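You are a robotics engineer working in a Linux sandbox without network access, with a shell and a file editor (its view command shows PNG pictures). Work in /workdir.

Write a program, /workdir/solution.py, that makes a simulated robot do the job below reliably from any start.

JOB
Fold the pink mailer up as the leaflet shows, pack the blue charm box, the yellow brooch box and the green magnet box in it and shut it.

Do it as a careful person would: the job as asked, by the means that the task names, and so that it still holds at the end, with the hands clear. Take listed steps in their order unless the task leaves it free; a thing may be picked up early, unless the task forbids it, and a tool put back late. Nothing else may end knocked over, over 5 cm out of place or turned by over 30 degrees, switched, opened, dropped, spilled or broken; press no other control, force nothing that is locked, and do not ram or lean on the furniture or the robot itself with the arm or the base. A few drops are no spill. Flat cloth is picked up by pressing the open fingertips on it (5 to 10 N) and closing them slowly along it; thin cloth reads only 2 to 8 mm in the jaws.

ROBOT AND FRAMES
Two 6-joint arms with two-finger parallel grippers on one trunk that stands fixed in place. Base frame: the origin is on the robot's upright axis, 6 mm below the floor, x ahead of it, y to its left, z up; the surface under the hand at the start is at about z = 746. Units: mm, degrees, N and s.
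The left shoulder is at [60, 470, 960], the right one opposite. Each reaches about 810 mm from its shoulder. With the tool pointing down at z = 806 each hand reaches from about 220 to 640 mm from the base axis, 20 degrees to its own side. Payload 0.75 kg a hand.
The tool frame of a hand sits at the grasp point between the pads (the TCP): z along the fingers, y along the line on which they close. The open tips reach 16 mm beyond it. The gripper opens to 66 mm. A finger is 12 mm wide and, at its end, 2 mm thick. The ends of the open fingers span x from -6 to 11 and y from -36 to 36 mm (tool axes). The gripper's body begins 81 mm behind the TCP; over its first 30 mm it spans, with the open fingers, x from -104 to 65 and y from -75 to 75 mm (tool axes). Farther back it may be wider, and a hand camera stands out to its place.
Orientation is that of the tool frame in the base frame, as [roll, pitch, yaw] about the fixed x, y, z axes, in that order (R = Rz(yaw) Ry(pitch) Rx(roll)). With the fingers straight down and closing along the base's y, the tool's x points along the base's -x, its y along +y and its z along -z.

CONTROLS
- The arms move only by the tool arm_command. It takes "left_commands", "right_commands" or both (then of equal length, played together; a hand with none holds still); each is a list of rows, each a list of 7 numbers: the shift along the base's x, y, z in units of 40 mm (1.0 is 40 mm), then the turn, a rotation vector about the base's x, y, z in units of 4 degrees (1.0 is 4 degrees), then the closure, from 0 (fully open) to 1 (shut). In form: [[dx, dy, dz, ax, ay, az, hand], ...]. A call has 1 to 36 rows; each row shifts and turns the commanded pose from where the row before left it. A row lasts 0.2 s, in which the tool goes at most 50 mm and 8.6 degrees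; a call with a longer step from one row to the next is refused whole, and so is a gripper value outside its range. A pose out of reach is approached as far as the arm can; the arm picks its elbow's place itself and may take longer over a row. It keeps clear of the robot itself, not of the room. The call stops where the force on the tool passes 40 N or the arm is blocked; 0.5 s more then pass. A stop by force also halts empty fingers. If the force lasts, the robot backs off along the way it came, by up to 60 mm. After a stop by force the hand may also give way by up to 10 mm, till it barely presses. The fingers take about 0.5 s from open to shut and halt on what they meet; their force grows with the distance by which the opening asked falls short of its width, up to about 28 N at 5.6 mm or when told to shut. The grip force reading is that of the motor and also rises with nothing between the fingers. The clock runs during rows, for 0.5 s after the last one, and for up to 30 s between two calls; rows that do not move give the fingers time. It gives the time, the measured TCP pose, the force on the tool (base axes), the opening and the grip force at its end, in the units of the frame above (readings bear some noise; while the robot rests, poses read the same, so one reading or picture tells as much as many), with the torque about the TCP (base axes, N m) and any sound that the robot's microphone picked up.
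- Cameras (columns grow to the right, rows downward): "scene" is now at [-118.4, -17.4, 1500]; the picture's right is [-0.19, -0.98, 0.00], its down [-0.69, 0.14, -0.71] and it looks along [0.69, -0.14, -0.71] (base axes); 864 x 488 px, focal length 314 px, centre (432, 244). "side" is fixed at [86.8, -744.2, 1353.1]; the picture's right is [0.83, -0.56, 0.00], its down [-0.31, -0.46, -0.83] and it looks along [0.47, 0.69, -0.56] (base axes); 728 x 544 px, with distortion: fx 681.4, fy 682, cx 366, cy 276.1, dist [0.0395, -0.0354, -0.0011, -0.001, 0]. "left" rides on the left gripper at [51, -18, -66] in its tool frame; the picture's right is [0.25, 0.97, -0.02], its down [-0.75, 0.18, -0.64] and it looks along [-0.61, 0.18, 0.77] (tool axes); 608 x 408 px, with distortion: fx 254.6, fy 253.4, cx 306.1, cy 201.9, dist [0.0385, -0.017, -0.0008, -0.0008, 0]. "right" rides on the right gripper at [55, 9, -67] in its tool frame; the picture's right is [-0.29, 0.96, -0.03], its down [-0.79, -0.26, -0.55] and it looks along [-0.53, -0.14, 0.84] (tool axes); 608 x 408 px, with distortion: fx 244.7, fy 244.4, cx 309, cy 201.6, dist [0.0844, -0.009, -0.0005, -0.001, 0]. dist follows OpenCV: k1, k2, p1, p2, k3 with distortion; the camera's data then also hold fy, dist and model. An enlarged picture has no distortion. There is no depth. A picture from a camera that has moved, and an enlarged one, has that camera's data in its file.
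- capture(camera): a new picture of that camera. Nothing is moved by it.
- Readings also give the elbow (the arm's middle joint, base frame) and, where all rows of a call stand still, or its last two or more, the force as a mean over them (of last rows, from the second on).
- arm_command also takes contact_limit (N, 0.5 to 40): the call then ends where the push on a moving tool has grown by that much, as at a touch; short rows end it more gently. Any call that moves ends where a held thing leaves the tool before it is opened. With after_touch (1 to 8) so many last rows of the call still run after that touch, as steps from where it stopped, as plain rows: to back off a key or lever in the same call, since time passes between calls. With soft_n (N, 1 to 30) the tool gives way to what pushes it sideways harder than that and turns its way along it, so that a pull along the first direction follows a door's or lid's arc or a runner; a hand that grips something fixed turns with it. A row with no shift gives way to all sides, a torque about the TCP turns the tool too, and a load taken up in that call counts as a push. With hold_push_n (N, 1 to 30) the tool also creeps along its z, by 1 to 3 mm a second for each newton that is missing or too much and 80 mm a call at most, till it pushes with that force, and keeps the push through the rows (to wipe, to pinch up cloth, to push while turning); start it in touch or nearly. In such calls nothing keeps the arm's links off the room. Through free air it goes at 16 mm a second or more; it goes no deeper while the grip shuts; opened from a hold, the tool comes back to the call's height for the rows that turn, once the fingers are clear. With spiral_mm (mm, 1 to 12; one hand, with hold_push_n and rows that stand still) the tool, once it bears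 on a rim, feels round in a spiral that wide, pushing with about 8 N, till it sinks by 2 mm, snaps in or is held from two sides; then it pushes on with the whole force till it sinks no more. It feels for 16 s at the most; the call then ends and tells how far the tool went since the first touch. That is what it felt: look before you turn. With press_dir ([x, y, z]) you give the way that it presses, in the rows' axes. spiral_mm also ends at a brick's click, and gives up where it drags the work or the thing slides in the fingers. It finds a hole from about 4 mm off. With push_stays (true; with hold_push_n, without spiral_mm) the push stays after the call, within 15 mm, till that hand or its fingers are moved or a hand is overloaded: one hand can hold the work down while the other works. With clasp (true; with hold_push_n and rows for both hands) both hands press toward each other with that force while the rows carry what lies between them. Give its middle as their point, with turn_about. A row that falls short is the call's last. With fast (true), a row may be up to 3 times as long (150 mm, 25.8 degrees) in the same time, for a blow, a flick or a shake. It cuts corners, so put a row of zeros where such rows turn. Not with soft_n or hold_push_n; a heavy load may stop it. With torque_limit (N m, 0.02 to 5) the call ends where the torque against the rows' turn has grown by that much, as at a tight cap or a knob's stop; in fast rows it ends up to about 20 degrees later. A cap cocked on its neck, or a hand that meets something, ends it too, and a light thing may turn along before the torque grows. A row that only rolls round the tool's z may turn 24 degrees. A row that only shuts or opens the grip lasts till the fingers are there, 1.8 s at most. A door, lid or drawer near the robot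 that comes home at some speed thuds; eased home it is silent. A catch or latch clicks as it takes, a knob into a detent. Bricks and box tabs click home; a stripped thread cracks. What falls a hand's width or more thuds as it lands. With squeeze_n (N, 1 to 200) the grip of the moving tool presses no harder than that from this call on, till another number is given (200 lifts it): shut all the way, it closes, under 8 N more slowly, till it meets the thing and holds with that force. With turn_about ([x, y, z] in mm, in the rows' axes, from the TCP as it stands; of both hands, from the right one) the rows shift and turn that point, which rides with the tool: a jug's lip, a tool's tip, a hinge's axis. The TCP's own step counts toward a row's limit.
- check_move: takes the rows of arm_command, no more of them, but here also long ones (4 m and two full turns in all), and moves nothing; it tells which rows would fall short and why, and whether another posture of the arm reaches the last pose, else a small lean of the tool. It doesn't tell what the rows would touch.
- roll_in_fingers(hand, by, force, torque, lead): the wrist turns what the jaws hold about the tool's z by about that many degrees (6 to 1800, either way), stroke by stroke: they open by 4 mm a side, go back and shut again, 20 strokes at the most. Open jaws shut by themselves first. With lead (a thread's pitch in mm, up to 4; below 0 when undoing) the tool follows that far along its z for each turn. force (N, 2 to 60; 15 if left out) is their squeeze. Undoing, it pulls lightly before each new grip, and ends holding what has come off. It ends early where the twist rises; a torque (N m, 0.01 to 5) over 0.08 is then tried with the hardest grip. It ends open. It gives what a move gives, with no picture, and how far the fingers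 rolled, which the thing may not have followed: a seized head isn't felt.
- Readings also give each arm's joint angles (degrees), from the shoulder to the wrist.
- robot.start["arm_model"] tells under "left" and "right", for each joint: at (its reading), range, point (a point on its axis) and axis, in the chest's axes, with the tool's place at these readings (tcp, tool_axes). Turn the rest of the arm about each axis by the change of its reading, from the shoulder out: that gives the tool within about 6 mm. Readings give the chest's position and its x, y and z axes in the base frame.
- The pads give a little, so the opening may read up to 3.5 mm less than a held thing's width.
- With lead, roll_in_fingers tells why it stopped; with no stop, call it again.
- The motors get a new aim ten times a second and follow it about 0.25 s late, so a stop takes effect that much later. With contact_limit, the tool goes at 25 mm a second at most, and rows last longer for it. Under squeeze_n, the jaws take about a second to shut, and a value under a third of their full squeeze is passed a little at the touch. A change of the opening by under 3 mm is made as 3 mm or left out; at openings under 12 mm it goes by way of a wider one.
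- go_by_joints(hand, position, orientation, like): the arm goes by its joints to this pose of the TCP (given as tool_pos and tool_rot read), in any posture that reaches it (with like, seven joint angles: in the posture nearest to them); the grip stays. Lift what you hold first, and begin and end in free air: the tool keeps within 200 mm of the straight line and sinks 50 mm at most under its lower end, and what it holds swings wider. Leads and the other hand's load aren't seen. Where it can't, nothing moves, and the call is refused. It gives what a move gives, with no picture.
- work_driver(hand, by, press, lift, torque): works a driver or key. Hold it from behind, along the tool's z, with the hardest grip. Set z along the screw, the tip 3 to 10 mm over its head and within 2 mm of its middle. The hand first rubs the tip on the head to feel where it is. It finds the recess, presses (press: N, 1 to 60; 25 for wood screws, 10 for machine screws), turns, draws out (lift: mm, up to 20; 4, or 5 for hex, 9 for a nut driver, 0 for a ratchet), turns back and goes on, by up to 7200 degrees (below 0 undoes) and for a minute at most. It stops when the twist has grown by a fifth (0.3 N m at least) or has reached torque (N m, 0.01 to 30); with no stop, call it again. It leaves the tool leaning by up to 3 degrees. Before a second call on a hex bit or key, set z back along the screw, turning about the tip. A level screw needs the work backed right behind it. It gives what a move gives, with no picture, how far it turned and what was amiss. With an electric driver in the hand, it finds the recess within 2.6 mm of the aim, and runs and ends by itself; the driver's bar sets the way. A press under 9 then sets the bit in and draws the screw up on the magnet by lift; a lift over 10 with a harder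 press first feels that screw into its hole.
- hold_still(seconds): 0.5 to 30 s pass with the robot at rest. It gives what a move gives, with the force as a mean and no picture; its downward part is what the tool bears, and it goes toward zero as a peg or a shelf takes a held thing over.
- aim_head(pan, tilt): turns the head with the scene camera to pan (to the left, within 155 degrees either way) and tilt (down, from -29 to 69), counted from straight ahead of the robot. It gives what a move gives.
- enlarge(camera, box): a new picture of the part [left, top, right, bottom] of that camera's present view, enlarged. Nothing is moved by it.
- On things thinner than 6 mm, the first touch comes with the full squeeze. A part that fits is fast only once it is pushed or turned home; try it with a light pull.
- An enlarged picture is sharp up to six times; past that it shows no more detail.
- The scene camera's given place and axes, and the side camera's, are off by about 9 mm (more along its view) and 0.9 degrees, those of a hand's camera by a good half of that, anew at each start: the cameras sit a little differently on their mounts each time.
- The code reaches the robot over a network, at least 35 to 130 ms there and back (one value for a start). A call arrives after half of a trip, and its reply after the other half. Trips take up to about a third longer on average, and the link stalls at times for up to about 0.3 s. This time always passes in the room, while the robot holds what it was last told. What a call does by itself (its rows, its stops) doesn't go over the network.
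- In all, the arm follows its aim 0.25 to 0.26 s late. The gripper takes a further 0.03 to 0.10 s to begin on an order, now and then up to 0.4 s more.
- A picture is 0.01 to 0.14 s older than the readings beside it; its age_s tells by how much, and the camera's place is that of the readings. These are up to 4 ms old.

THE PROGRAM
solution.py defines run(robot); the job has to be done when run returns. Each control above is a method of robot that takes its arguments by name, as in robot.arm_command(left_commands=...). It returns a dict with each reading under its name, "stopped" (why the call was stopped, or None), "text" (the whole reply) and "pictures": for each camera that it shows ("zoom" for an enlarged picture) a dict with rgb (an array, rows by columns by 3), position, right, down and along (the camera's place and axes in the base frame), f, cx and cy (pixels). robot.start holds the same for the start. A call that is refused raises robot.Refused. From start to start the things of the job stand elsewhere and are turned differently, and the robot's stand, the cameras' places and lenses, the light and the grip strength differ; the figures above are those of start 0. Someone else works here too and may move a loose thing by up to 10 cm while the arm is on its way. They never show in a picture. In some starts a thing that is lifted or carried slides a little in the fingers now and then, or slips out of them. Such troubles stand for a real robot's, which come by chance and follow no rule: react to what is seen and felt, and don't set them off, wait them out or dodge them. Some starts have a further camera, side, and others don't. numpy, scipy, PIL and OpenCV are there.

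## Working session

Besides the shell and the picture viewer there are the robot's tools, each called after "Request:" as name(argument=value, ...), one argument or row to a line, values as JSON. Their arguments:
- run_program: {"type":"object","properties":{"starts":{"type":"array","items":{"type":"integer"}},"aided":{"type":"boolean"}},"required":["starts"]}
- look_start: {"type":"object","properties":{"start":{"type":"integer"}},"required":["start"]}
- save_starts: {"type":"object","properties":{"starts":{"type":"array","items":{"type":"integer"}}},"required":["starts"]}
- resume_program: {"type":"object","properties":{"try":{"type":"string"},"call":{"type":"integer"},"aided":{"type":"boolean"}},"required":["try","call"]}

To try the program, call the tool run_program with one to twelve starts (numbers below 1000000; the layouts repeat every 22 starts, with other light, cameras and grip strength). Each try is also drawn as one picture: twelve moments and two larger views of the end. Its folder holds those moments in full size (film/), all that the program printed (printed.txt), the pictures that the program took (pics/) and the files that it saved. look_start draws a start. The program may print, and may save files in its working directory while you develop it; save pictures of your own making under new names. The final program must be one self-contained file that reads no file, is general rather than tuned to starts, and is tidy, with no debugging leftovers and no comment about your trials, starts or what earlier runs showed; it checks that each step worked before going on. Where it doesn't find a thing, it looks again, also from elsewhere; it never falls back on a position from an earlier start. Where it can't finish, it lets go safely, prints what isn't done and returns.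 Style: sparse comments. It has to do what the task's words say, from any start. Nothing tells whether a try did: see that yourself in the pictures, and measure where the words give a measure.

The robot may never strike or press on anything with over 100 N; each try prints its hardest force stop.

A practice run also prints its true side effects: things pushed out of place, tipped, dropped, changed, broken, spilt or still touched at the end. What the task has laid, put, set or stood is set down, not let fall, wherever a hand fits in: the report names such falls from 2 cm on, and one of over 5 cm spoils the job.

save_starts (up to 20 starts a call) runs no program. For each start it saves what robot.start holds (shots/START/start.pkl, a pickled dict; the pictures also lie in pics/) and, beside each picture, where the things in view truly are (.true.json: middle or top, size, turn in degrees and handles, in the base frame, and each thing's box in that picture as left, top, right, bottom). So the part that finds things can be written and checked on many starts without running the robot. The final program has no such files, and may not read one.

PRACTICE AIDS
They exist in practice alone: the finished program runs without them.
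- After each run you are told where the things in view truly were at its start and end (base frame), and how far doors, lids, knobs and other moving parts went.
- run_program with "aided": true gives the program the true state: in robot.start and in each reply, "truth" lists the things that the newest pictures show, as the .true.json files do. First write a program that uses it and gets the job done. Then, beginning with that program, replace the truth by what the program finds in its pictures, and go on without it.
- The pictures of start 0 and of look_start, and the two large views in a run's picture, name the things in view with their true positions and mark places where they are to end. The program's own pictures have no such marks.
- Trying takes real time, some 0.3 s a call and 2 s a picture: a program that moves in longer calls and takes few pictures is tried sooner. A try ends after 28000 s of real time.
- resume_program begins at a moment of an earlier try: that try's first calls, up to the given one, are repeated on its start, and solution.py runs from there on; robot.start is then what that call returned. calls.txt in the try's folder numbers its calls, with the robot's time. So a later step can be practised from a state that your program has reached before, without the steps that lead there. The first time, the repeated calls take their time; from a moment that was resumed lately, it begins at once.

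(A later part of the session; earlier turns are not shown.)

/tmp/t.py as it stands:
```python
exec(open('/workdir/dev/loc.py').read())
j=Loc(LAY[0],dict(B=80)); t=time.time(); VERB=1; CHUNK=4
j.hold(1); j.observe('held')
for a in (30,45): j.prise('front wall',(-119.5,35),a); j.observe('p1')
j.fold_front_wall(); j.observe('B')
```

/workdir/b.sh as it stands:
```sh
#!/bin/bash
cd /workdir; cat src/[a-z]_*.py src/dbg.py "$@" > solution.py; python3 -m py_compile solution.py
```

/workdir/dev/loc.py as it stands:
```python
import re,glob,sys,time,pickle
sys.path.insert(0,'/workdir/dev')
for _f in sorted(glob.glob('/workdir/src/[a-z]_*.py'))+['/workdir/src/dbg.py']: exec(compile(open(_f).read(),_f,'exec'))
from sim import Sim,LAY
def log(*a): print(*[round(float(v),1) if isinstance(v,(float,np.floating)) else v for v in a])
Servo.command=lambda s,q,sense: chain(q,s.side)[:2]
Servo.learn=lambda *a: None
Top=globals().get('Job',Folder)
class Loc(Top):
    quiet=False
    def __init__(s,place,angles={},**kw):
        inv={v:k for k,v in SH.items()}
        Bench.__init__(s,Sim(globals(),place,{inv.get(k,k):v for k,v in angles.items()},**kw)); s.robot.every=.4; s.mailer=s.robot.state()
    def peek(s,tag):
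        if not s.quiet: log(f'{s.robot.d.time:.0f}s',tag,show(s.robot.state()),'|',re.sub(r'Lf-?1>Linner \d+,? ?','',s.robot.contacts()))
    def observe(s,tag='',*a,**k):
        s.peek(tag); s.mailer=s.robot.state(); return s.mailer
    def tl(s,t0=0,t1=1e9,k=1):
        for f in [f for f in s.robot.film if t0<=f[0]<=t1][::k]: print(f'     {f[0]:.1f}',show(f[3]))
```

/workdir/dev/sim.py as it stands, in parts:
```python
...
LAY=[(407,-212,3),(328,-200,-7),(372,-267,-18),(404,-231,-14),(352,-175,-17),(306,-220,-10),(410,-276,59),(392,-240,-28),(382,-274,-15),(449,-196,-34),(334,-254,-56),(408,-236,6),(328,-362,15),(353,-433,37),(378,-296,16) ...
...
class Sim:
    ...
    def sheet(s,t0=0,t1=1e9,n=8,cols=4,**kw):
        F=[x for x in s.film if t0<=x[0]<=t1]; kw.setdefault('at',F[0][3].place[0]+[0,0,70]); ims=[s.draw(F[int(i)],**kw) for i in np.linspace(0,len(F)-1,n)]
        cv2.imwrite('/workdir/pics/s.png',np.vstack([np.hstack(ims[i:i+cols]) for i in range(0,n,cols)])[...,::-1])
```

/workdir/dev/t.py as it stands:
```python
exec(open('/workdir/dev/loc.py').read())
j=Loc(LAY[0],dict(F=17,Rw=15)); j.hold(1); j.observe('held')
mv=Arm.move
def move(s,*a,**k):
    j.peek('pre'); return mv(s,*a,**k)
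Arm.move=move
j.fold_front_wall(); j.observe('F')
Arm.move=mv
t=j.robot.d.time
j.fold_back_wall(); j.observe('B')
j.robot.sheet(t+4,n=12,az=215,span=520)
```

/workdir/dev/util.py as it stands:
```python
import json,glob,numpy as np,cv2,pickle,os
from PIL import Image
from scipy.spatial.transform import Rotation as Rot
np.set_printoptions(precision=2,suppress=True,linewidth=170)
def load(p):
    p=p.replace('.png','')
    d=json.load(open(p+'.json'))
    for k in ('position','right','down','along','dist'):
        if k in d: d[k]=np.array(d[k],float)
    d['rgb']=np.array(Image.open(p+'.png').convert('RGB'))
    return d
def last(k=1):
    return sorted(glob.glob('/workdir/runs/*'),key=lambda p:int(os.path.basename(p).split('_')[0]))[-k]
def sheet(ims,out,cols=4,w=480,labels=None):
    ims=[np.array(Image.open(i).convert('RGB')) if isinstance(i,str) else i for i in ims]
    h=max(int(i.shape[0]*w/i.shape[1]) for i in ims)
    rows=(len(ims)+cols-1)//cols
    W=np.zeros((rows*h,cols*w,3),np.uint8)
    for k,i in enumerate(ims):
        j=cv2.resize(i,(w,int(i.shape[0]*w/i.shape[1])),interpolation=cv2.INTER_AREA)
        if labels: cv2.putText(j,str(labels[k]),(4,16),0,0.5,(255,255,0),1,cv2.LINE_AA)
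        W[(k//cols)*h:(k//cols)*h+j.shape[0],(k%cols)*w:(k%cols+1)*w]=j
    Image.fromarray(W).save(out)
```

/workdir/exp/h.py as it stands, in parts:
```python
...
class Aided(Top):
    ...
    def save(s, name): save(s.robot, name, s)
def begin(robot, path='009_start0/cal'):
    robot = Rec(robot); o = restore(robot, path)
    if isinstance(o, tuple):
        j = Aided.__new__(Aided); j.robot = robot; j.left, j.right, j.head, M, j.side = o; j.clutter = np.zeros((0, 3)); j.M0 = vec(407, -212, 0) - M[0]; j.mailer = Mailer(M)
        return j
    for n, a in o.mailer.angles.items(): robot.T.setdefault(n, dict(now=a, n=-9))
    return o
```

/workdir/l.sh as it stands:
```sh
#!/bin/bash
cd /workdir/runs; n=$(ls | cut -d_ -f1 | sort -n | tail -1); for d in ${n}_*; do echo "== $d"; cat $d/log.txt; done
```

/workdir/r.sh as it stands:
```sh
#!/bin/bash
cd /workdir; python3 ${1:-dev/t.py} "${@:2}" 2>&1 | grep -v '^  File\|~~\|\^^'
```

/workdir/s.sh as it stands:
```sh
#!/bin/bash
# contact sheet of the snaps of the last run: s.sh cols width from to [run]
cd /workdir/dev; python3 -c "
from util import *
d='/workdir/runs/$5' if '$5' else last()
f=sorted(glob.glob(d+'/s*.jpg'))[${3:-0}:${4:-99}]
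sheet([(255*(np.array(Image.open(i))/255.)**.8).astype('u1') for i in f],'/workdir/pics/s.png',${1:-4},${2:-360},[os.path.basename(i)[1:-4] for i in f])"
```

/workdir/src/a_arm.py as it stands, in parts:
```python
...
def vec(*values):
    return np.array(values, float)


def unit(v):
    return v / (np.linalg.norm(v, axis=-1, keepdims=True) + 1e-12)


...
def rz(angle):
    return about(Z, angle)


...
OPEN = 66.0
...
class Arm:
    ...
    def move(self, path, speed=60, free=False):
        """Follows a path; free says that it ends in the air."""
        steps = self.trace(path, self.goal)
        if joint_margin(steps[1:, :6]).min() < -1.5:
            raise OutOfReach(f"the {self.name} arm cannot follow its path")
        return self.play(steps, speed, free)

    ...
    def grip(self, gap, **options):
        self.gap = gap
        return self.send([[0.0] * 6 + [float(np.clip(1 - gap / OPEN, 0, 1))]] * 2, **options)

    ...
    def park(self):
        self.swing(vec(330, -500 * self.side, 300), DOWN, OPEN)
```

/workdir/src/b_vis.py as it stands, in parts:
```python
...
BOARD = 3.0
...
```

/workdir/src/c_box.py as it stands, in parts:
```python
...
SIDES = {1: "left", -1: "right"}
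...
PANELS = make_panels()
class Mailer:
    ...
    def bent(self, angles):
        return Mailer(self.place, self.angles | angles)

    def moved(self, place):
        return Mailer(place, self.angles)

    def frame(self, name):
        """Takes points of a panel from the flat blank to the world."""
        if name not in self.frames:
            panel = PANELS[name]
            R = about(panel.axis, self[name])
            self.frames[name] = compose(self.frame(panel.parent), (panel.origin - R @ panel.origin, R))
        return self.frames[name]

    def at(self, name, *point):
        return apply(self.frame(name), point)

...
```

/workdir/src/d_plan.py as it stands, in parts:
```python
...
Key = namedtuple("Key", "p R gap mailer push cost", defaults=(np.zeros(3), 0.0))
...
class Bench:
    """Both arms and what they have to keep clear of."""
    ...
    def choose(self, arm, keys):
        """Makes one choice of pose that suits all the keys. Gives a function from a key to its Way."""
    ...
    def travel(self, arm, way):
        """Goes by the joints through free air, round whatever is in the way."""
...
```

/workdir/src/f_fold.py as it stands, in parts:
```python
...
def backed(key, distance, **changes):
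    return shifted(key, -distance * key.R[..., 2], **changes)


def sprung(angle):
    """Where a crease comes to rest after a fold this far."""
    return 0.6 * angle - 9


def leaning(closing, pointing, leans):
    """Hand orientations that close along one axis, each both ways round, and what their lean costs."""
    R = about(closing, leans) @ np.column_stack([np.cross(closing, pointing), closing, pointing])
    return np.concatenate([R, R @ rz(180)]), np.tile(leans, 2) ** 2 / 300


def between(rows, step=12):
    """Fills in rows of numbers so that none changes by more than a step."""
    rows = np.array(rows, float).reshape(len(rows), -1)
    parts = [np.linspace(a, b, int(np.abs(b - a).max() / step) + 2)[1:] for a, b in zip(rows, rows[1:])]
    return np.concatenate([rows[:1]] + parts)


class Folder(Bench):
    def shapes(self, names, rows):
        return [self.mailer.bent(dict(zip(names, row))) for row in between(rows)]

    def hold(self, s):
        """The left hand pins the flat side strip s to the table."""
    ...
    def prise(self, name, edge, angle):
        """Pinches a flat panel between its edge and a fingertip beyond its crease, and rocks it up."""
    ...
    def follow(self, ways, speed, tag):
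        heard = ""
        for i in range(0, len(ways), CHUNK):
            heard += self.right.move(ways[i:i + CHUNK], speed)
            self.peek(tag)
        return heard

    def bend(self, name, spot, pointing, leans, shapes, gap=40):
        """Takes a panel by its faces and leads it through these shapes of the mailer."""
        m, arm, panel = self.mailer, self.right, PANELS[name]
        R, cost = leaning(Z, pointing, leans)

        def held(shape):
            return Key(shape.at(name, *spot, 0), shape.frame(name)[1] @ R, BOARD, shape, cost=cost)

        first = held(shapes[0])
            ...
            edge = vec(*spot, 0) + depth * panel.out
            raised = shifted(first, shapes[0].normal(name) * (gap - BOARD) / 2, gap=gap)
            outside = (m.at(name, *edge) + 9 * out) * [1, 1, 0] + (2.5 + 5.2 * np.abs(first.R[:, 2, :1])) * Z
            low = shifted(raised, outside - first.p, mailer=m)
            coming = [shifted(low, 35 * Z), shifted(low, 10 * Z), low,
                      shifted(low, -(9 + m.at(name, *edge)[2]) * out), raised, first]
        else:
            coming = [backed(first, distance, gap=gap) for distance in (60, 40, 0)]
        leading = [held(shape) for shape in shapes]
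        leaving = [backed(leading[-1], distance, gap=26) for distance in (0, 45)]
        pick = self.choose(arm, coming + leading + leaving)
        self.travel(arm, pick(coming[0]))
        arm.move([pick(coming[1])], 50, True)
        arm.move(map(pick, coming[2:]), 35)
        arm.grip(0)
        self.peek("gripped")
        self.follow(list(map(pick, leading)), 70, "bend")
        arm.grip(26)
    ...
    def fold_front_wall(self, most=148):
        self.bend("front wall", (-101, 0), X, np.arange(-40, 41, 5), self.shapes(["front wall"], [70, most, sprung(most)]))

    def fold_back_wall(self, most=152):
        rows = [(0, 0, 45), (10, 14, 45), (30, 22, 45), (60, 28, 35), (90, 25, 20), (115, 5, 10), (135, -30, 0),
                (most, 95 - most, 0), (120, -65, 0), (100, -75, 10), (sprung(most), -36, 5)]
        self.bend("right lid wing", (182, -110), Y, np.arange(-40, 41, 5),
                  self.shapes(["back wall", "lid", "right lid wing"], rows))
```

```bash
cd /workdir; cat > dev/t2.py <<'EOF'
exec(open('/workdir/dev/loc.py').read())
class Stop(Exception): pass
j=Loc(LAY[0],dict(F=78,Rw=15))
def ch(arm,keys):
    try: Bench.choose(j,arm,keys)
    except OutOfReach: pass
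    raise Stop
j.choose=ch
for w0,w1,lead in ((45,45,10),(45,10,10),(60,60,10),(45,30,25)):
  print(w0,w1,lead)
  for P in [(407,-212,3),(407,-240,-20),(420,-280,0),(420,-280,20),(390,-355,0),(420,-350,15)]:
    j.mailer=j.mailer.moved((vec(*P[:2],0),rz(P[2]))); most=150
    rows = [(0, 0, w0), (10, 14, w0), (30, 22, w0), (60, 25, w1), (90, lead, w1), (115, lead-25, w1), (135, -38, w1),
                (most, 95 - most, w1), (120, -65, w1), (100, -75, 20), (sprung(most), -36, 15)]
    try: j.bend("right lid wing", (182, -110), Y, np.arange(-40, 41, 5), j.shapes(["back wall", "lid", "right lid wing"], rows))
    except Stop: pass
EOF
./r.sh dev/t2.py
```

```text
45 45 10
   plan r 45@-80 45@-80 67@-127 92@-132:265 89@-132:1415[23/36 mount(303,-419,1)] 70@-91 76@-94
   plan r 57@-160 57@-160 77@-166:inf[8/36 q4=171] 109@-165:inf 137@-148:inf 133@-152:inf 92@-154 108@-149:401
   plan r 45@-83 45@-83 67@-130 92@-135:265 89@-135:1415[23/36 mount(305,-481,1)] 70@-94 76@-97
   plan r 47@-91 47@-91 85@-117:257 112@-113:3156 109@-114:6711[23/36 mount(400,-474,-40)] 79@-92 90@-91
   plan r 46@-76 46@-76 62@-128 87@-136 84@-136:636[23/36 mount(269,-561,13)] 68@-89 72@-93
   plan r 47@-96 47@-96 85@-122:257 112@-118:3156 109@-119:6711[23/36 mount(383,-541,-40)] 79@-97 90@-96
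45 10 10
   plan r 45@-80 45@-80 71@-115 87@-98 86@-97 86@-97 70@-91 76@-94
   plan r 47@-89 47@-89 62@-134 77@-122 76@-122 76@-121 66@-104 69@-110
   plan r 45@-90 45@-90 76@-120 92@-100 91@-100 91@-100 72@-99 79@-101
   plan r 57@-120 57@-120 112@-116:849 123@-102:inf[12/35 q2=72] 131@-71:inf 131@-75:inf 92@-114 108@-109:400
   plan r 45@-90 45@-90 76@-120 92@-100 91@-100 91@-100 72@-99 79@-101
   plan r 57@-125 57@-125 112@-121:848 123@-107:inf[12/35 q2=71] 131@-76:inf 131@-80:inf 92@-119 108@-114:400
60 60 10
   plan r 30@-87 30@-87 76@-146:123 99@-147:1152 94@-147:2766[23/37 mount(282,-381,-13)] 83@-147:73 72@-96 79@-98
   plan r 48@-169 48@-169:inf[3/37 q4=173] 48@-169:inf 116@-175:inf 138@-165:inf 123@-173:inf 92@-154 108@-149:401
   plan r 30@-80 30@-80 71@-148 94@-150:521 89@-150:1652[23/37 mount(278,-446,-1)] 78@-149 70@-94 76@-97
   plan r 31@-89 31@-89 86@-130:180 109@-129:2875 104@-129:5473[23/37 mount(363,-464,-33)] 93@-130:1106 77@-88 87@-88
   plan r 33@-62 33@-62 61@-147 84@-151:273 79@-151:765[23/37 wrist(181,-553,132)] 68@-149 66@-84 69@-90
   plan r 30@-85 30@-85 81@-135:180 104@-134:1951 99@-135:4021[23/37 mount(340,-535,-23)] 88@-135:447 74@-88 83@-89
45 30 25
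   plan r 45@-80 45@-80 76@-120 98@-117:1259 98@-117:1415[19/37 mount(381,-442,3)] 88@-117:826 70@-91 76@-94
   plan r 45@-103 45@-103 76@-143 98@-140:1296 88@-140:1394 88@-140:1683[25/37 wrist(191,-469,103)] 70@-114 76@-117
   plan r 45@-83 45@-83 76@-123 98@-120:1259 98@-120:1415[19/37 mount(382,-508,3)] 88@-120:826 70@-94 76@-97
   plan r 47@-91 47@-91 96@-107:1198 116@-91:4418 108@-98:5274 107@-99:6254[25/37 mount(433,-484,-37)] 79@-92 90@-91
   plan r 46@-76 46@-76 71@-122 93@-121:551 93@-121:691[19/37 mount(344,-589,13)] 83@-121:255 68@-89 72@-93
   plan r 47@-96 47@-96 96@-112:1198 116@-96:4420 108@-103:5274 107@-104:6254[25/37 mount(415,-554,-37)] 79@-97 90@-96
```

```bash
cd /workdir; python3 - <<'EOF'
s=open('src/f_fold.py').read()
a=s.index("    def fold_back_wall")
s=s[:a]+'''    def fold_back_wall(self, most=150):
        rows = [(0, 0, 45), (10, 14, 45), (30, 22, 45), (60, 25, 10), (90, 10, 10), (115, -15, 10), (135, -38, 10),
                (most, 95 - most, 10), (120, -65, 10), (100, -75, 20), (sprung(most), -36, 15)]
        self.bend("right lid wing", (182, -110), Y, np.arange(-40, 41, 5),
                  self.shapes(["back wall", "lid", "right lid wing"], rows))

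    def fold_ear(self, s, end, most=152):
        name = f"{SIDES[s]} {'back' if end > 0 else 'front'} ear"
        self.bend(name, (98 * end, 124 * s), -end * X, s * end * np.arange(-20, 56, 5),
                  self.shapes([name], [self.mailer[name], most, sprung(most)]), 30)

    def raise_side(self, s):
        names = [f"{SIDES[s]} {part}" for part in ("outer wall", "wall top", "inner wall")]
        rows = [(0, 0, 50), (6, 48, 52), (45, 36, 38), (90, 22, 24), (45, 22, 24)]
        self.bend(names[2], (0, 198 * s), -s * Y, np.arange(-40, 41, 5), self.shapes(names, rows))

    def straddle(self, shape, first, second, clear=0.0):
        """A key with one fingertip on each of two panels' outer faces."""
        a, b = (shape.at(*spot, -BOARD / 2 - clear) for spot in (first, second))
        axis = shape.frame(second[0])[1] @ PANELS[second[0]].axis
        pointing = np.cross(axis, unit(b - a))
        R, cost = leaning(unit(b - a), pointing, np.arange(-60, 61, 5))
        p = (a + b) / 2 - 5.2 * np.abs(R[:, :, 0] @ pointing)[:, None] * pointing
        return Key(p, R, min(OPEN, np.linalg.norm(b - a) - 1), shape, cost=cost)

    def roll_side(self, s):
        arm = self.right
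        names = [f"{SIDES[s]} {part}" for part in ("outer wall", "wall top", "inner wall")]

        def key(outer, roll, below, beyond, clear):
            shape = self.mailer.bent(dict(zip(names, (outer, roll / 2, roll / 2))))
            return self.straddle(shape, (names[0], 0, s * (156.3 - below)), (names[2], 0, s * (163.2 + beyond)), clear)

        outer, roll = self.mailer[names[0]], self.mailer[names[1]] + self.mailer[names[2]]
        keys = [key(*row) for row in between([(outer, roll + 25, 12, 42, 4), (70, 85, 14, 44, 0), (90, 100, 16, 44, 0),
                                              (90, 130, 24, 38, 0), (90, 160, 32, 34, 0), (90, 180, 34, 34, 0)], 8)]
        keys = [backed(keys[0], d, mailer=self.mailer) for d in (70, 40)] + keys
        leaving = [backed(keys[-1], d, gap=26) for d in (0, 50)]
        pick = self.choose(arm, keys + leaving)
        self.travel(arm, pick(keys[0]))
        arm.move([pick(keys[1])], 50, True)
        log(self.follow(list(map(pick, keys[2:])), 40, "roll")[-60:])
        log(arm.grip(0)[-60:])
        self.peek("pinched")
        arm.grip(26)
        arm.move(map(pick, leaving), 60)


'''
open('src/f_fold.py','w').write(s)
EOF
cat > dev/t.py <<'EOF'
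exec(open('/workdir/dev/loc.py').read())
j=Loc(LAY[0],dict(F=80,Rw=15)); j.hold(1); j.observe('held')
t=j.robot.d.time
j.fold_back_wall(); j.observe('B')
j.robot.sheet(t+4,n=12,az=215,span=520)
j.prise('right inner wall',(0,-224.3),36); j.observe('i')
j.fold_ear(-1,-1); j.observe('e')
j.fold_ear(-1,1); j.observe('e')
j.raise_side(-1); j.observe('raised')
j.roll_side(-1); j.observe('rolled')
EOF
time ./r.sh
```

```text
   plan l 42@93 42@93 42@93 42@93
10s held (407,-212) y3 F=80 Rw=15 | 
   plan r 45@-80 45@-80 71@-115 87@-98 86@-98 86@-97 70@-91 76@-94
19s gripped (406,-212,z2) y3 F=80 Lt=-2 Ro=-2 Rw=39 | Rf-1>table 7, Rf-1>Rlid wing 39, Rf1>Rlid wing 36
24s bend (401,-213,z3) y1 F=80 B=49 lid=36 Ro=-2 Rw=11 | Rf1>Rlid wing 40, Rf-1>Rlid wing 40, 
26s bend (394,-212,z6) y-1 F=80 B=95 lid=12 Lo=-13 Lt=4 Li=6 Ro=4 Rw=9 | Rf1>Rlid wing 46, Rf-1>Rlid wing 48, 
31s bend (379,-212,z8) y-5 F=80 B=51 lid=-18 Lo=5 Ro=-2 Rw=15 | Rf1>Rlid wing 50, Rf-1>Rlid wing 62, 
32s bend (383,-212,z11) y-4 F=80 B=47 lid=-2 Lo=2 Li=2 Ro=-2 Rw=6 | Rf1>Rlid wing 39, Rf-1>Rlid wing 40, 
35s B (382,-212) y-4 F=80 B=46 lid=-10 Lt=-2 Rw=15 | Rf1>Rlid wing 20, Rf-1>Rlid wing 20, 
   plan r 8@-71 8@-71 3@-4 15@74 22@78 29@80 36@81
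50s prised (382,-211) y-4 F=80 B=46 lid=-10 Lt=-2 Ri=38 Rw=15 | Rf-1>table 12, Rf1>Rwall top 24, Rf-1>Rinner 20, Rf1>Rinner 15
54s i (382,-211) y-5 F=80 B=46 lid=-10 Lt=-2 Ri=14 Rw=15 | Rf1>Rinner 17, Rf-1>Rinner 24, Rf1>Rwall top 14
   plan r 10@175 10@175 10@175 10@175 10@175 10@175 10@175
62s gripped (382,-211) y-4 F=83 B=46 lid=-10 Ri=14 Rw=15 | Rf1>Rfront ear 29, Rf-1>Rfront ear 31
66s bend (384,-211) y-4 F=82 B=46 lid=-10 Rfe=81 Ri=14 Rw=15 | Rf1>Rfront ear 44, Rf-1>Rfront ear 46, 
69s bend (383,-210) y-4 F=83 B=46 lid=-10 Lt=-2 Li=2 Rfe=128 Ri=14 Rw=15 | Rf1>Rfront ear 37, Rf-1>Rfront ear 38, Rf1>front 7
72s bend (384,-210) y-4 F=82 B=46 lid=-10 Rfe=82 Ri=14 Rw=15 | Rf1>Rfront ear 35, Rf-1>Rfront ear 35, 
74s e (383,-210) y-4 F=80 B=46 lid=-10 Lt=-2 Rfe=81 Ri=14 Rw=15 | Rf1>Rfront ear 19, Rf-1>Rfront ear 19, 
   plan r 66@-68 58@-75 26@-108 16@124 47@76:484[16/25 rail(513,-179,76)] 16@124 13@-153
85s gripped (382,-210,z2) y-5 F=80 B=45 lid=-10 Lo=-4 Li=2 Rfe=81 Ri=14 Rw=15 | Rf1>Rback ear 32, Rf-1>Rback ear 32
90s bend (381,-209) y-5 F=80 B=44 lid=-10 Lt=-2 Li=2 Rfe=81 Rbe=80 Ri=14 Rw=15 | Rf1>Rback ear 40, Rf-1>Rback ear 39, 
94s bend (382,-209) y-5 F=80 B=46 lid=-10 Lt=-2 Li=2 Rfe=81 Rbe=128 Ri=14 Rw=15 | Rf1>Rback ear 34, Rf-1>Rback ear 36, Rrail>lid 3
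97s bend (382,-209) y-5 F=80 B=47 lid=-10 Lt=-2 Rfe=81 Rbe=81 Ri=14 Rw=15 | Rf1>Rback ear 32, Rf-1>Rback ear 32, 
100s e (382,-209) y-5 F=80 B=46 lid=-10 Lt=-2 Rfe=81 Rbe=83 Ri=14 Rw=15 | Rf1>Rback ear 19, Rf-1>Rback ear 19, 
   plan r 40@-87 40@-87 40@-87 18@-79 20@70 34@76 35@77 5@6
109s gripped (380,-211) y-5 F=80 B=46 lid=-10 Rfe=81 Rbe=83 Ro=5 Rt=12 Ri=28 Rw=15 | Rf-1>Rinner 39, Rf1>Rinner 39
113s bend (380,-211) y-5 F=80 B=46 lid=-10 Lt=-2 Rfe=81 Rbe=83 Ro=32 Rt=40 Ri=37 Rw=15 | Rf1>Rinner 37, Rf-1>Rinner 37
116s bend (381,-211,z3) y-5 F=80 B=46 lid=-10 Lo=2 Lt=-2 Rfe=82 Rbe=83 Ro=67 Rt=25 Ri=21 Rw=15 | Rf1>Rinner 36, Rf-1>Rinner 37
118s bend (380,-211,z2) y-5 F=80 B=46 lid=-10 Lt=-2 Rfe=81 Rbe=83 Ro=48 Rt=21 Ri=18 Rw=15 | Rf1>Rinner 35, Rf-1>Rinner 36
121s raised (380,-211) y-5 F=80 B=46 lid=-10 Lt=-2 Rfe=81 Rbe=83 Ro=43 Rt=19 Ri=17 Rw=15 | Rf1>Rinner 18, Rf-1>Rinner 18
   plan r 92@-80:985[0/23 rail(402,-514,-3)] 81@-80 39@-70 18@-37 15@-19 15@-14 15@-5
Traceback (most recent call last):
OutOfReach: the right hand has no clear way
real	0m17.364s
user	0m17.437s
sys	0m0.071s
```

View /workdir/pics/s.png

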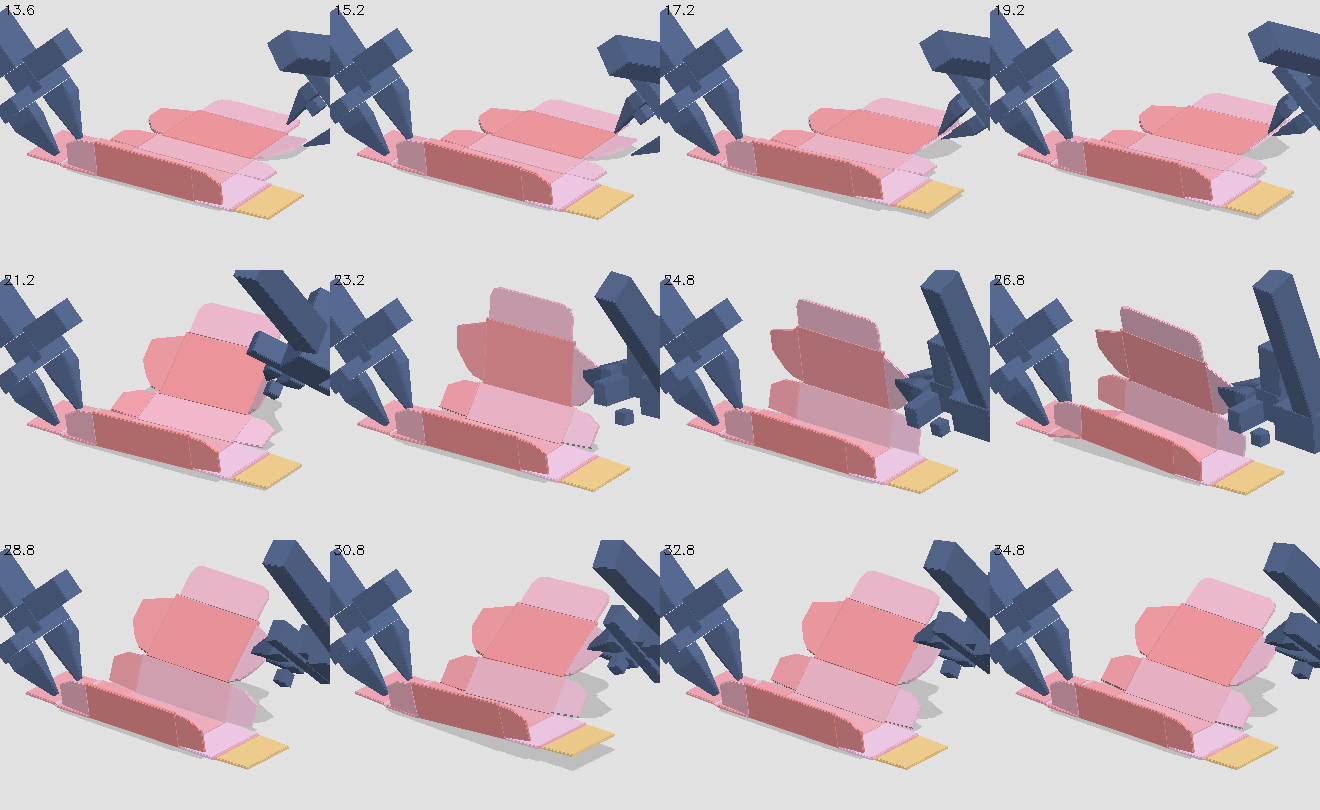

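```bash
cd /workdir; python3 - <<'EOF'
s=open('src/f_fold.py').read()
s=s.replace("def bend(self, name, spot, pointing, leans, shapes, gap=40):","def bend(self, name, spot, pointing, leans, shapes, gap=40, pushes=0):")
s=s.replace("        leading = [held(shape) for shape in shapes]\n","        leading = [held(shape)._replace(push=-push * Z) for shape, push in zip(shapes, np.resize(pushes, len(shapes)))]\n")
a=s.index("    def fold_back_wall"); b=s.index("    def fold_ear")
s=s[:a]+'''    def fold_back_wall(self, most=150):
        rows = [(0, 0, 45, 0), (10, 14, 45, 0), (30, 26, 45, 0), (60, 34, 10, 0), (80, 20, 10, 2), (92, 10, 10, 8),
                (115, -13, 10, 8), (135, -38, 10, 8), (most, 92 - most, 10, 9), (120, -65, 10, 2), (100, -75, 20, 0),
                (sprung(most), -36, 15, 0)]
        self.bend("right lid wing", (182, -106), Y, np.arange(-40, 41, 5),
                  self.shapes(["back wall", "lid", "right lid wing"], rows), pushes=between(rows)[:, 3])

'''+s[b:]
open('src/f_fold.py','w').write(s)
EOF
cat > dev/t.py <<'EOF'
exec(open('/workdir/dev/loc.py').read())
j=Loc(LAY[0],dict(F=80,Rw=15)); j.hold(1); j.observe('held')
t=j.robot.d.time; CHUNK=2
j.fold_back_wall(); j.observe('B')
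EOF
./r.sh
cat > exp/e.py <<'EOF'
def run(robot):
    global CHUNK
    j = begin(robot)
    j.right.park()
    j.hold(1); j.observe('held')
    j.prise('front wall',(-119.5,0),40); j.observe('f'); j.save('f')
    CHUNK=4
    j.fold_front_wall(); j.observe('F'); j.save('F')
    j.prise('right lid wing',(182,-136.2),36); j.observe('w'); j.save('w')
    CHUNK=3
    j.fold_back_wall(); j.observe('B'); j.save('B')
EOF
./b.sh exp/h.py exp/e.py
```

```text
   plan l 42@93 42@93 42@93 42@93
10s held (407,-212) y3 F=80 Rw=15 | 
   plan r 45@-80 45@-80 74@-117 87@-98 86@-97:480 85@-97:775[24/36 mount(394,-458,10)] 70@-91 76@-94
Traceback (most recent call last):
OutOfReach: the right hand has no clear way
```

Request:
resume_program(
  try="009_start0",
  call=46,
  aided=true,
)

```text
start 0: the program ran to its end; ended at 238 s after 74 calls; force stops 0; side effects: mailer left inner is still touched; picture: runs/029_start0/film.png
truly, at the start (base frame, mm): pink mailer middle [407.0, -212.0, 747.0], turned -87.0 degrees; blue charm box middle [514.0, 93.0, 759.0], turned -51.0 degrees; pink mailer inside top [411.0, -212.0, 749.0], turned -87.0 degrees; yellow brooch box middle [340.0, 71.0, 759.0], turned -22.0 degrees; green magnet box middle [420.0, 90.0, 759.0], turned 131.0 degrees; white order tray middle [423.0, 79.0, 752.0], turned -85.0 degrees; pink mailer left inner wall middle [397.0, -18.0, 747.0], turned to 0.0 degrees (shut 90.0, open 0.0); pink mailer left wall top middle [398.0, -52.0, 747.0], turned to 0.0 degrees (shut 90.0, open 0.0); pink mailer left outer wall middle [400.0, -87.0, 747.0], turned to -0.0 degrees (shut 90.0, open 0.0); pink mailer left front ear middle [314.0, -102.0, 747.0], turned to -0.0 degrees (shut 90.0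, open 0.0); pink mailer front wall middle [320.0, -217.0, 747.0], turned to 0.0 degrees (shut 90.0, open 0.0); pink mailer left back ear middle [487.0, -92.0, 747.0], turned to 0.0 degrees (shut 90.0, open 0.0); apple doll arm middle [542.0, 261.0, 767.0], turned -87.0 degrees; pink mailer right front ear middle [327.0, -332.0, 747.0], turned to -0.0 degrees (shut 90.0, open 0.0); pink mailer right outer wall middle [414.0, -337.0, 747.0], turned to -0.0 degrees (shut 90.0, open 0.0); pink mailer back wall middle [495.0, -207.0, 747.0], turned to -0.0 degrees (shut 90.0, open 0.0)
truly, at the end (base frame, mm): pink mailer middle [408.0, -212.0, 747.0], turned -87.0 degrees; blue charm box middle [514.0, 93.0, 759.0], turned -51.0 degrees; pink mailer inside top [412.0, -212.0, 749.0], turned -87.0 degrees; yellow brooch box middle [340.0, 71.0, 759.0], turned -22.0 degrees; green magnet box middle [420.0, 90.0, 759.0], turned 131.0 degrees; pink mailer left inner wall middle [397.0, -18.0, 747.0], turned to 0.5 degrees (shut 90.0, open 0.0); pink mailer left wall top middle [399.0, -52.0, 747.0], turned to -0.4 degrees (shut 90.0, open 0.0); pink mailer left outer wall middle [401.0, -87.0, 747.0], turned to -0.0 degrees (shut 90.0, open 0.0); white order tray middle [423.0, 79.0, 752.0], turned -85.0 degrees; pink mailer left front ear middle [315.0, -102.0, 747.0], turned to 0.0 degrees (shut 90.0, open 0.0); pink mailer left back ear middle [488.0, -92.0, 747.0], turned to -0.0 degrees (shut 90.0, open 0.0); pink mailer right back ear middle [501.0, -322.0, 747.0], turned to 0.1 degrees (shut 90.0, open 0.0); pink mailer right lid wing middle [589.0, -307.0, 747.0], turned to 0.0 degrees (shut 90.0, open 0.0); pink mailer right wall top middle [417.0, -372.0, 747.0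], turned to -0.0 degrees (shut 90.0, open 0.0); pink mailer right inner wall middle [419.0, -406.0, 747.0], turned to -0.0 degrees (shut 90.0, open 0.0); pink mailer right outer wall middle [415.0, -337.0, 747.0], turned to 0.0 degrees (shut 90.0, open 0.0)
truly, parts that move: pink mailer left inner wall turns from 90 (shut) to 0 (open) degrees: 0 at the start, 0 to 0.5 on the way, 0.5 at the end; pink mailer left wall top turns from 90 (shut) to 0 (open) degrees: 0 at the start, -0.4 to 0 on the way, -0.4 at the end; pink mailer left outer wall turns from 90 (shut) to 0 (open) degrees: -0 at the start, -0 to -0 on the way, -0 at the end; pink mailer left front ear turns from 90 (shut) to 0 (open) degrees: -0 at the start, -0 to -0 on the way, 0 at the end; pink mailer front wall turns from 90 (shut) to 0 (open) degrees: 0 at the start, 0 to 0 on the way, 0 at the end; pink mailer left back ear turns from 90 (shut) to 0 (open) degrees: 0 at the start, 0 to 0 on the way, -0 at the end; pink mailer right front ear turns from 90 (shut) to 0 (open) degrees: -0 at the start, -0 to -0 on the way, 0 at the end; pink mailer right outer wall turns from 90 (shut) to 0 (open) degrees: -0 at the start, -0 to -0 on the way, 0 at the end
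```

```bash
cd /workdir; ./l.sh; ./s.sh 5 280
```

```text
== 029_start0
   plan l 42@93 42@93 42@93 42@93
120s held (405,-215) y3  t 0 w 65.9 ? tuck Rfe Rbe Rt Ri Rw
   plan r 7@-177 7@-177 0@-180 16@3 24@3 32@3 40@3
140s prised (405,-215) y3  t 0 w 47.2 ? lid tuck Lw Rbe Ri Rw
144s f (406,-215) y3  t 0 w 52.3 ? lid tuck Lw Rbe Ri Rw
CHECKPOINT f 029_start0 call 63 t 144.2 real 51
   plan r 36@-118 36@-118 31@-102 38@-51 63@-31:133[13/22 rail(496,-264,20)] 54@-35 32@-66 32@-104
161s gripped (406,-215) y3  t 0 w 0.0 ? lid tuck Lw Rbe Ri Rw
164s bend (406,-215) y3  t 0 w 0.0 ? lid tuck Lw Rbe Ri Rw
167s bend (406,-215) y3  t 0 w 0.0 ? lid tuck Lw Rt Ri Rw
170s bend (406,-215) y3  t 0 w 0.0 ? lid tuck Lw Rbe Ri Rw
172s bend (406,-215) y3  t 0 w 0.0 ? lid tuck Lw Rbe Ri Rw
176s F (406,-215) y3  t 0 w 26.0 ? lid tuck Lw Rbe Ri Rw
CHECKPOINT F 029_start0 call 80 t 175.7 real 95
   plan r 14@-147 14@-147 12@-177 19@134 25@123 31@117 38@113
196s prised (406,-215) y3  t 0 w 49.6 ? F Lw Rfe Ro Rt Ri
201s w (406,-215) y3  t 0 w 54.6 ? F Lw Rfe Ro Rt Ri
CHECKPOINT w 029_start0 call 91 t 200.6 real 129
   plan r 45@-80 45@-80 74@-117 87@-98 87@-98 86@-97 70@-91 76@-94
212s gripped (406,-215) y3  t 0 w 0.0 ? F Lw Rfe Ro Rt Ri
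215s bend (406,-215) y3  t 0 w 0.0 ? F Lw Rfe Ro Rt Ri
218s bend (406,-215) y3  t 0 w 0.0 ? F lid tuck Lw Rfe Ri
221s bend (406,-215) y3  t 0 w 0.0 ? F B lid tuck Lw Rfe
223s bend (406,-215) y3  t 0 w 0.0 ? F B lid tuck Lw Rw
225s bend (406,-215) y3  t 0 w 0.0 ? F B lid tuck Lw Rw
226s bend (406,-215) y3  t 0 w 0.0 ? F B lid tuck Lw Rw
229s bend (406,-215) y3  t 0 w 0.0 ? F B lid tuck Lw Rw
232s bend (406,-215) y3  t 0 w 0.0 ? F lid tuck Lw Rfe Ri
234s bend (406,-215) y3  t 0 w 0.0 ? F lid tuck Lw Rfe Ri
235s bend (406,-215) y3  t 0 w 0.0 ? F lid tuck Lw Rfe Ri
238s B (406,-215) y3  t 0 w 26.0 ? F B lid tuck Lw Rfe
CHECKPOINT B 029_start0 call 120 t 238.3 real 182
```

```bash
cd /workdir; ls runs/029_start0 | head -50; sed -n 52,62p runs/029_start0/calls.txt | cut -c1-250; grep -l prised runs/*/log.txt | while read f; do echo $f; grep -A1 "prised" $f | head -8 | cut -c1-110; done
```

```text
B.pkl
F.pkl
calls.txt
f.pkl
film
film.png
log.txt
pics
printed.txt
s006_held.jpg
s013_prised.jpg
s017_f.jpg
s022_gripped.jpg
s024_bend.jpg
s026_bend.jpg
s028_bend.jpg
s030_bend.jpg
s034_F.jpg
s041_prised.jpg
s045_w.jpg
s050_gripped.jpg
s052_bend.jpg
s054_bend.jpg
s056_bend.jpg
s058_bend.jpg
s060_bend.jpg
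s062_bend.jpg
s064_bend.jpg
s066_bend.jpg
s068_bend.jpg
s070_bend.jpg
s074_B.jpg
solution.py
v006.pkl
v017.pkl
v034.pkl
v045.pkl
v074.pkl
w.pkl
52 119.9 s enlarge
53 123.8 s arm_command
54 125.5 s arm_command
55 127.1 s arm_command
56 131.5 s arm_command
57 137.1 s arm_command
58 140.0 s arm_command
59 140.1 s enlarge
60 141.2 s arm_command
61 144.2 s arm_command
62 144.3 s enlarge
runs/024_start0/log.txt
141s prised (404,-215) y3  t 0 w 58.8 ? F lid tuck Lw Rfe Ri
145s p1 (404,-215) y3  t 0 w 65.7 ? F lid tuck Lw Rfe Rw
--
168s prised (403,-216) y2 B=2 t 0 w 56.7 ? F lid tuck Lw Rfe Ri
173s p2 (403,-216) y2 B=2 t 0 w 65.7 ? F lid tuck Lw Rfe Rw
runs/025_start0/log.txt
168s prised (403,-216) y3 B=20 t 0 w 63.8 ? F lid tuck Lw Rfe Ri
runs/026_start0/log.txt
171s prised (403,-216) y2 B=3 t 0 w 52.7 ? F lid tuck Lw Rfe Ri
runs/027_start0/log.txt
170s prised (401,-216) y2 B=29 Rbe=2 t 0 w 56.5 ? F lid tuck Lw Rfe Ri
grip [125.1 -96.3   1.3] [ 70.8 -97.8   4.4] [ 0.3 -1.  -0.4] 53.3 4.0 [ -2.5  52.2 -71.6] -0.0 1.1
--
192s prised (399,-216) y1 B=2 t 0 w 50.8 ? F lid tuck Lw Rfe Ri
202s  (399,-216) y1 B=3 t 0 w 65.9 ? F lid tuck Lw Rfe Ri
runs/028_start0/log.txt
142s prised (402,-216) y2 B=6 t 0 w 51.7 ? F lid tuck Lw Rfe Ri
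147s p (402,-216) y2 B=6 t 0 w 56.7 ? F lid tuck Lw Rfe Ri
--
169s prised (399,-217) y1 B=51 t 0 w 56.3 ? F lid tuck Lw Rfe Ri
174s p (383,-218) y-3 B=13 Lt=3 Li=3 Ro=-10 t 7 w 60.5 ? F lid tuck Lw Rfe Ri
--
198s prised (380,-221) y-4 B=54 t 0 w 56.3 ? F lid tuck Lw Rfe Ri
202s p (361,-221) y-9 B=14 Lo=2 Lt=2 Li=2 Ro=-5 t 7 w 60.3 ? F lid tuck Lw Rfe Ri
runs/029_start0/log.txt
140s prised (405,-215) y3  t 0 w 47.2 ? lid tuck Lw Rbe Ri Rw
144s f (406,-215) y3  t 0 w 52.3 ? lid tuck Lw Rbe Ri Rw
--
196s prised (406,-215) y3  t 0 w 49.6 ? F Lw Rfe Ro Rt Ri
201s w (406,-215) y3  t 0 w 54.6 ? F Lw Rfe Ro Rt Ri
```

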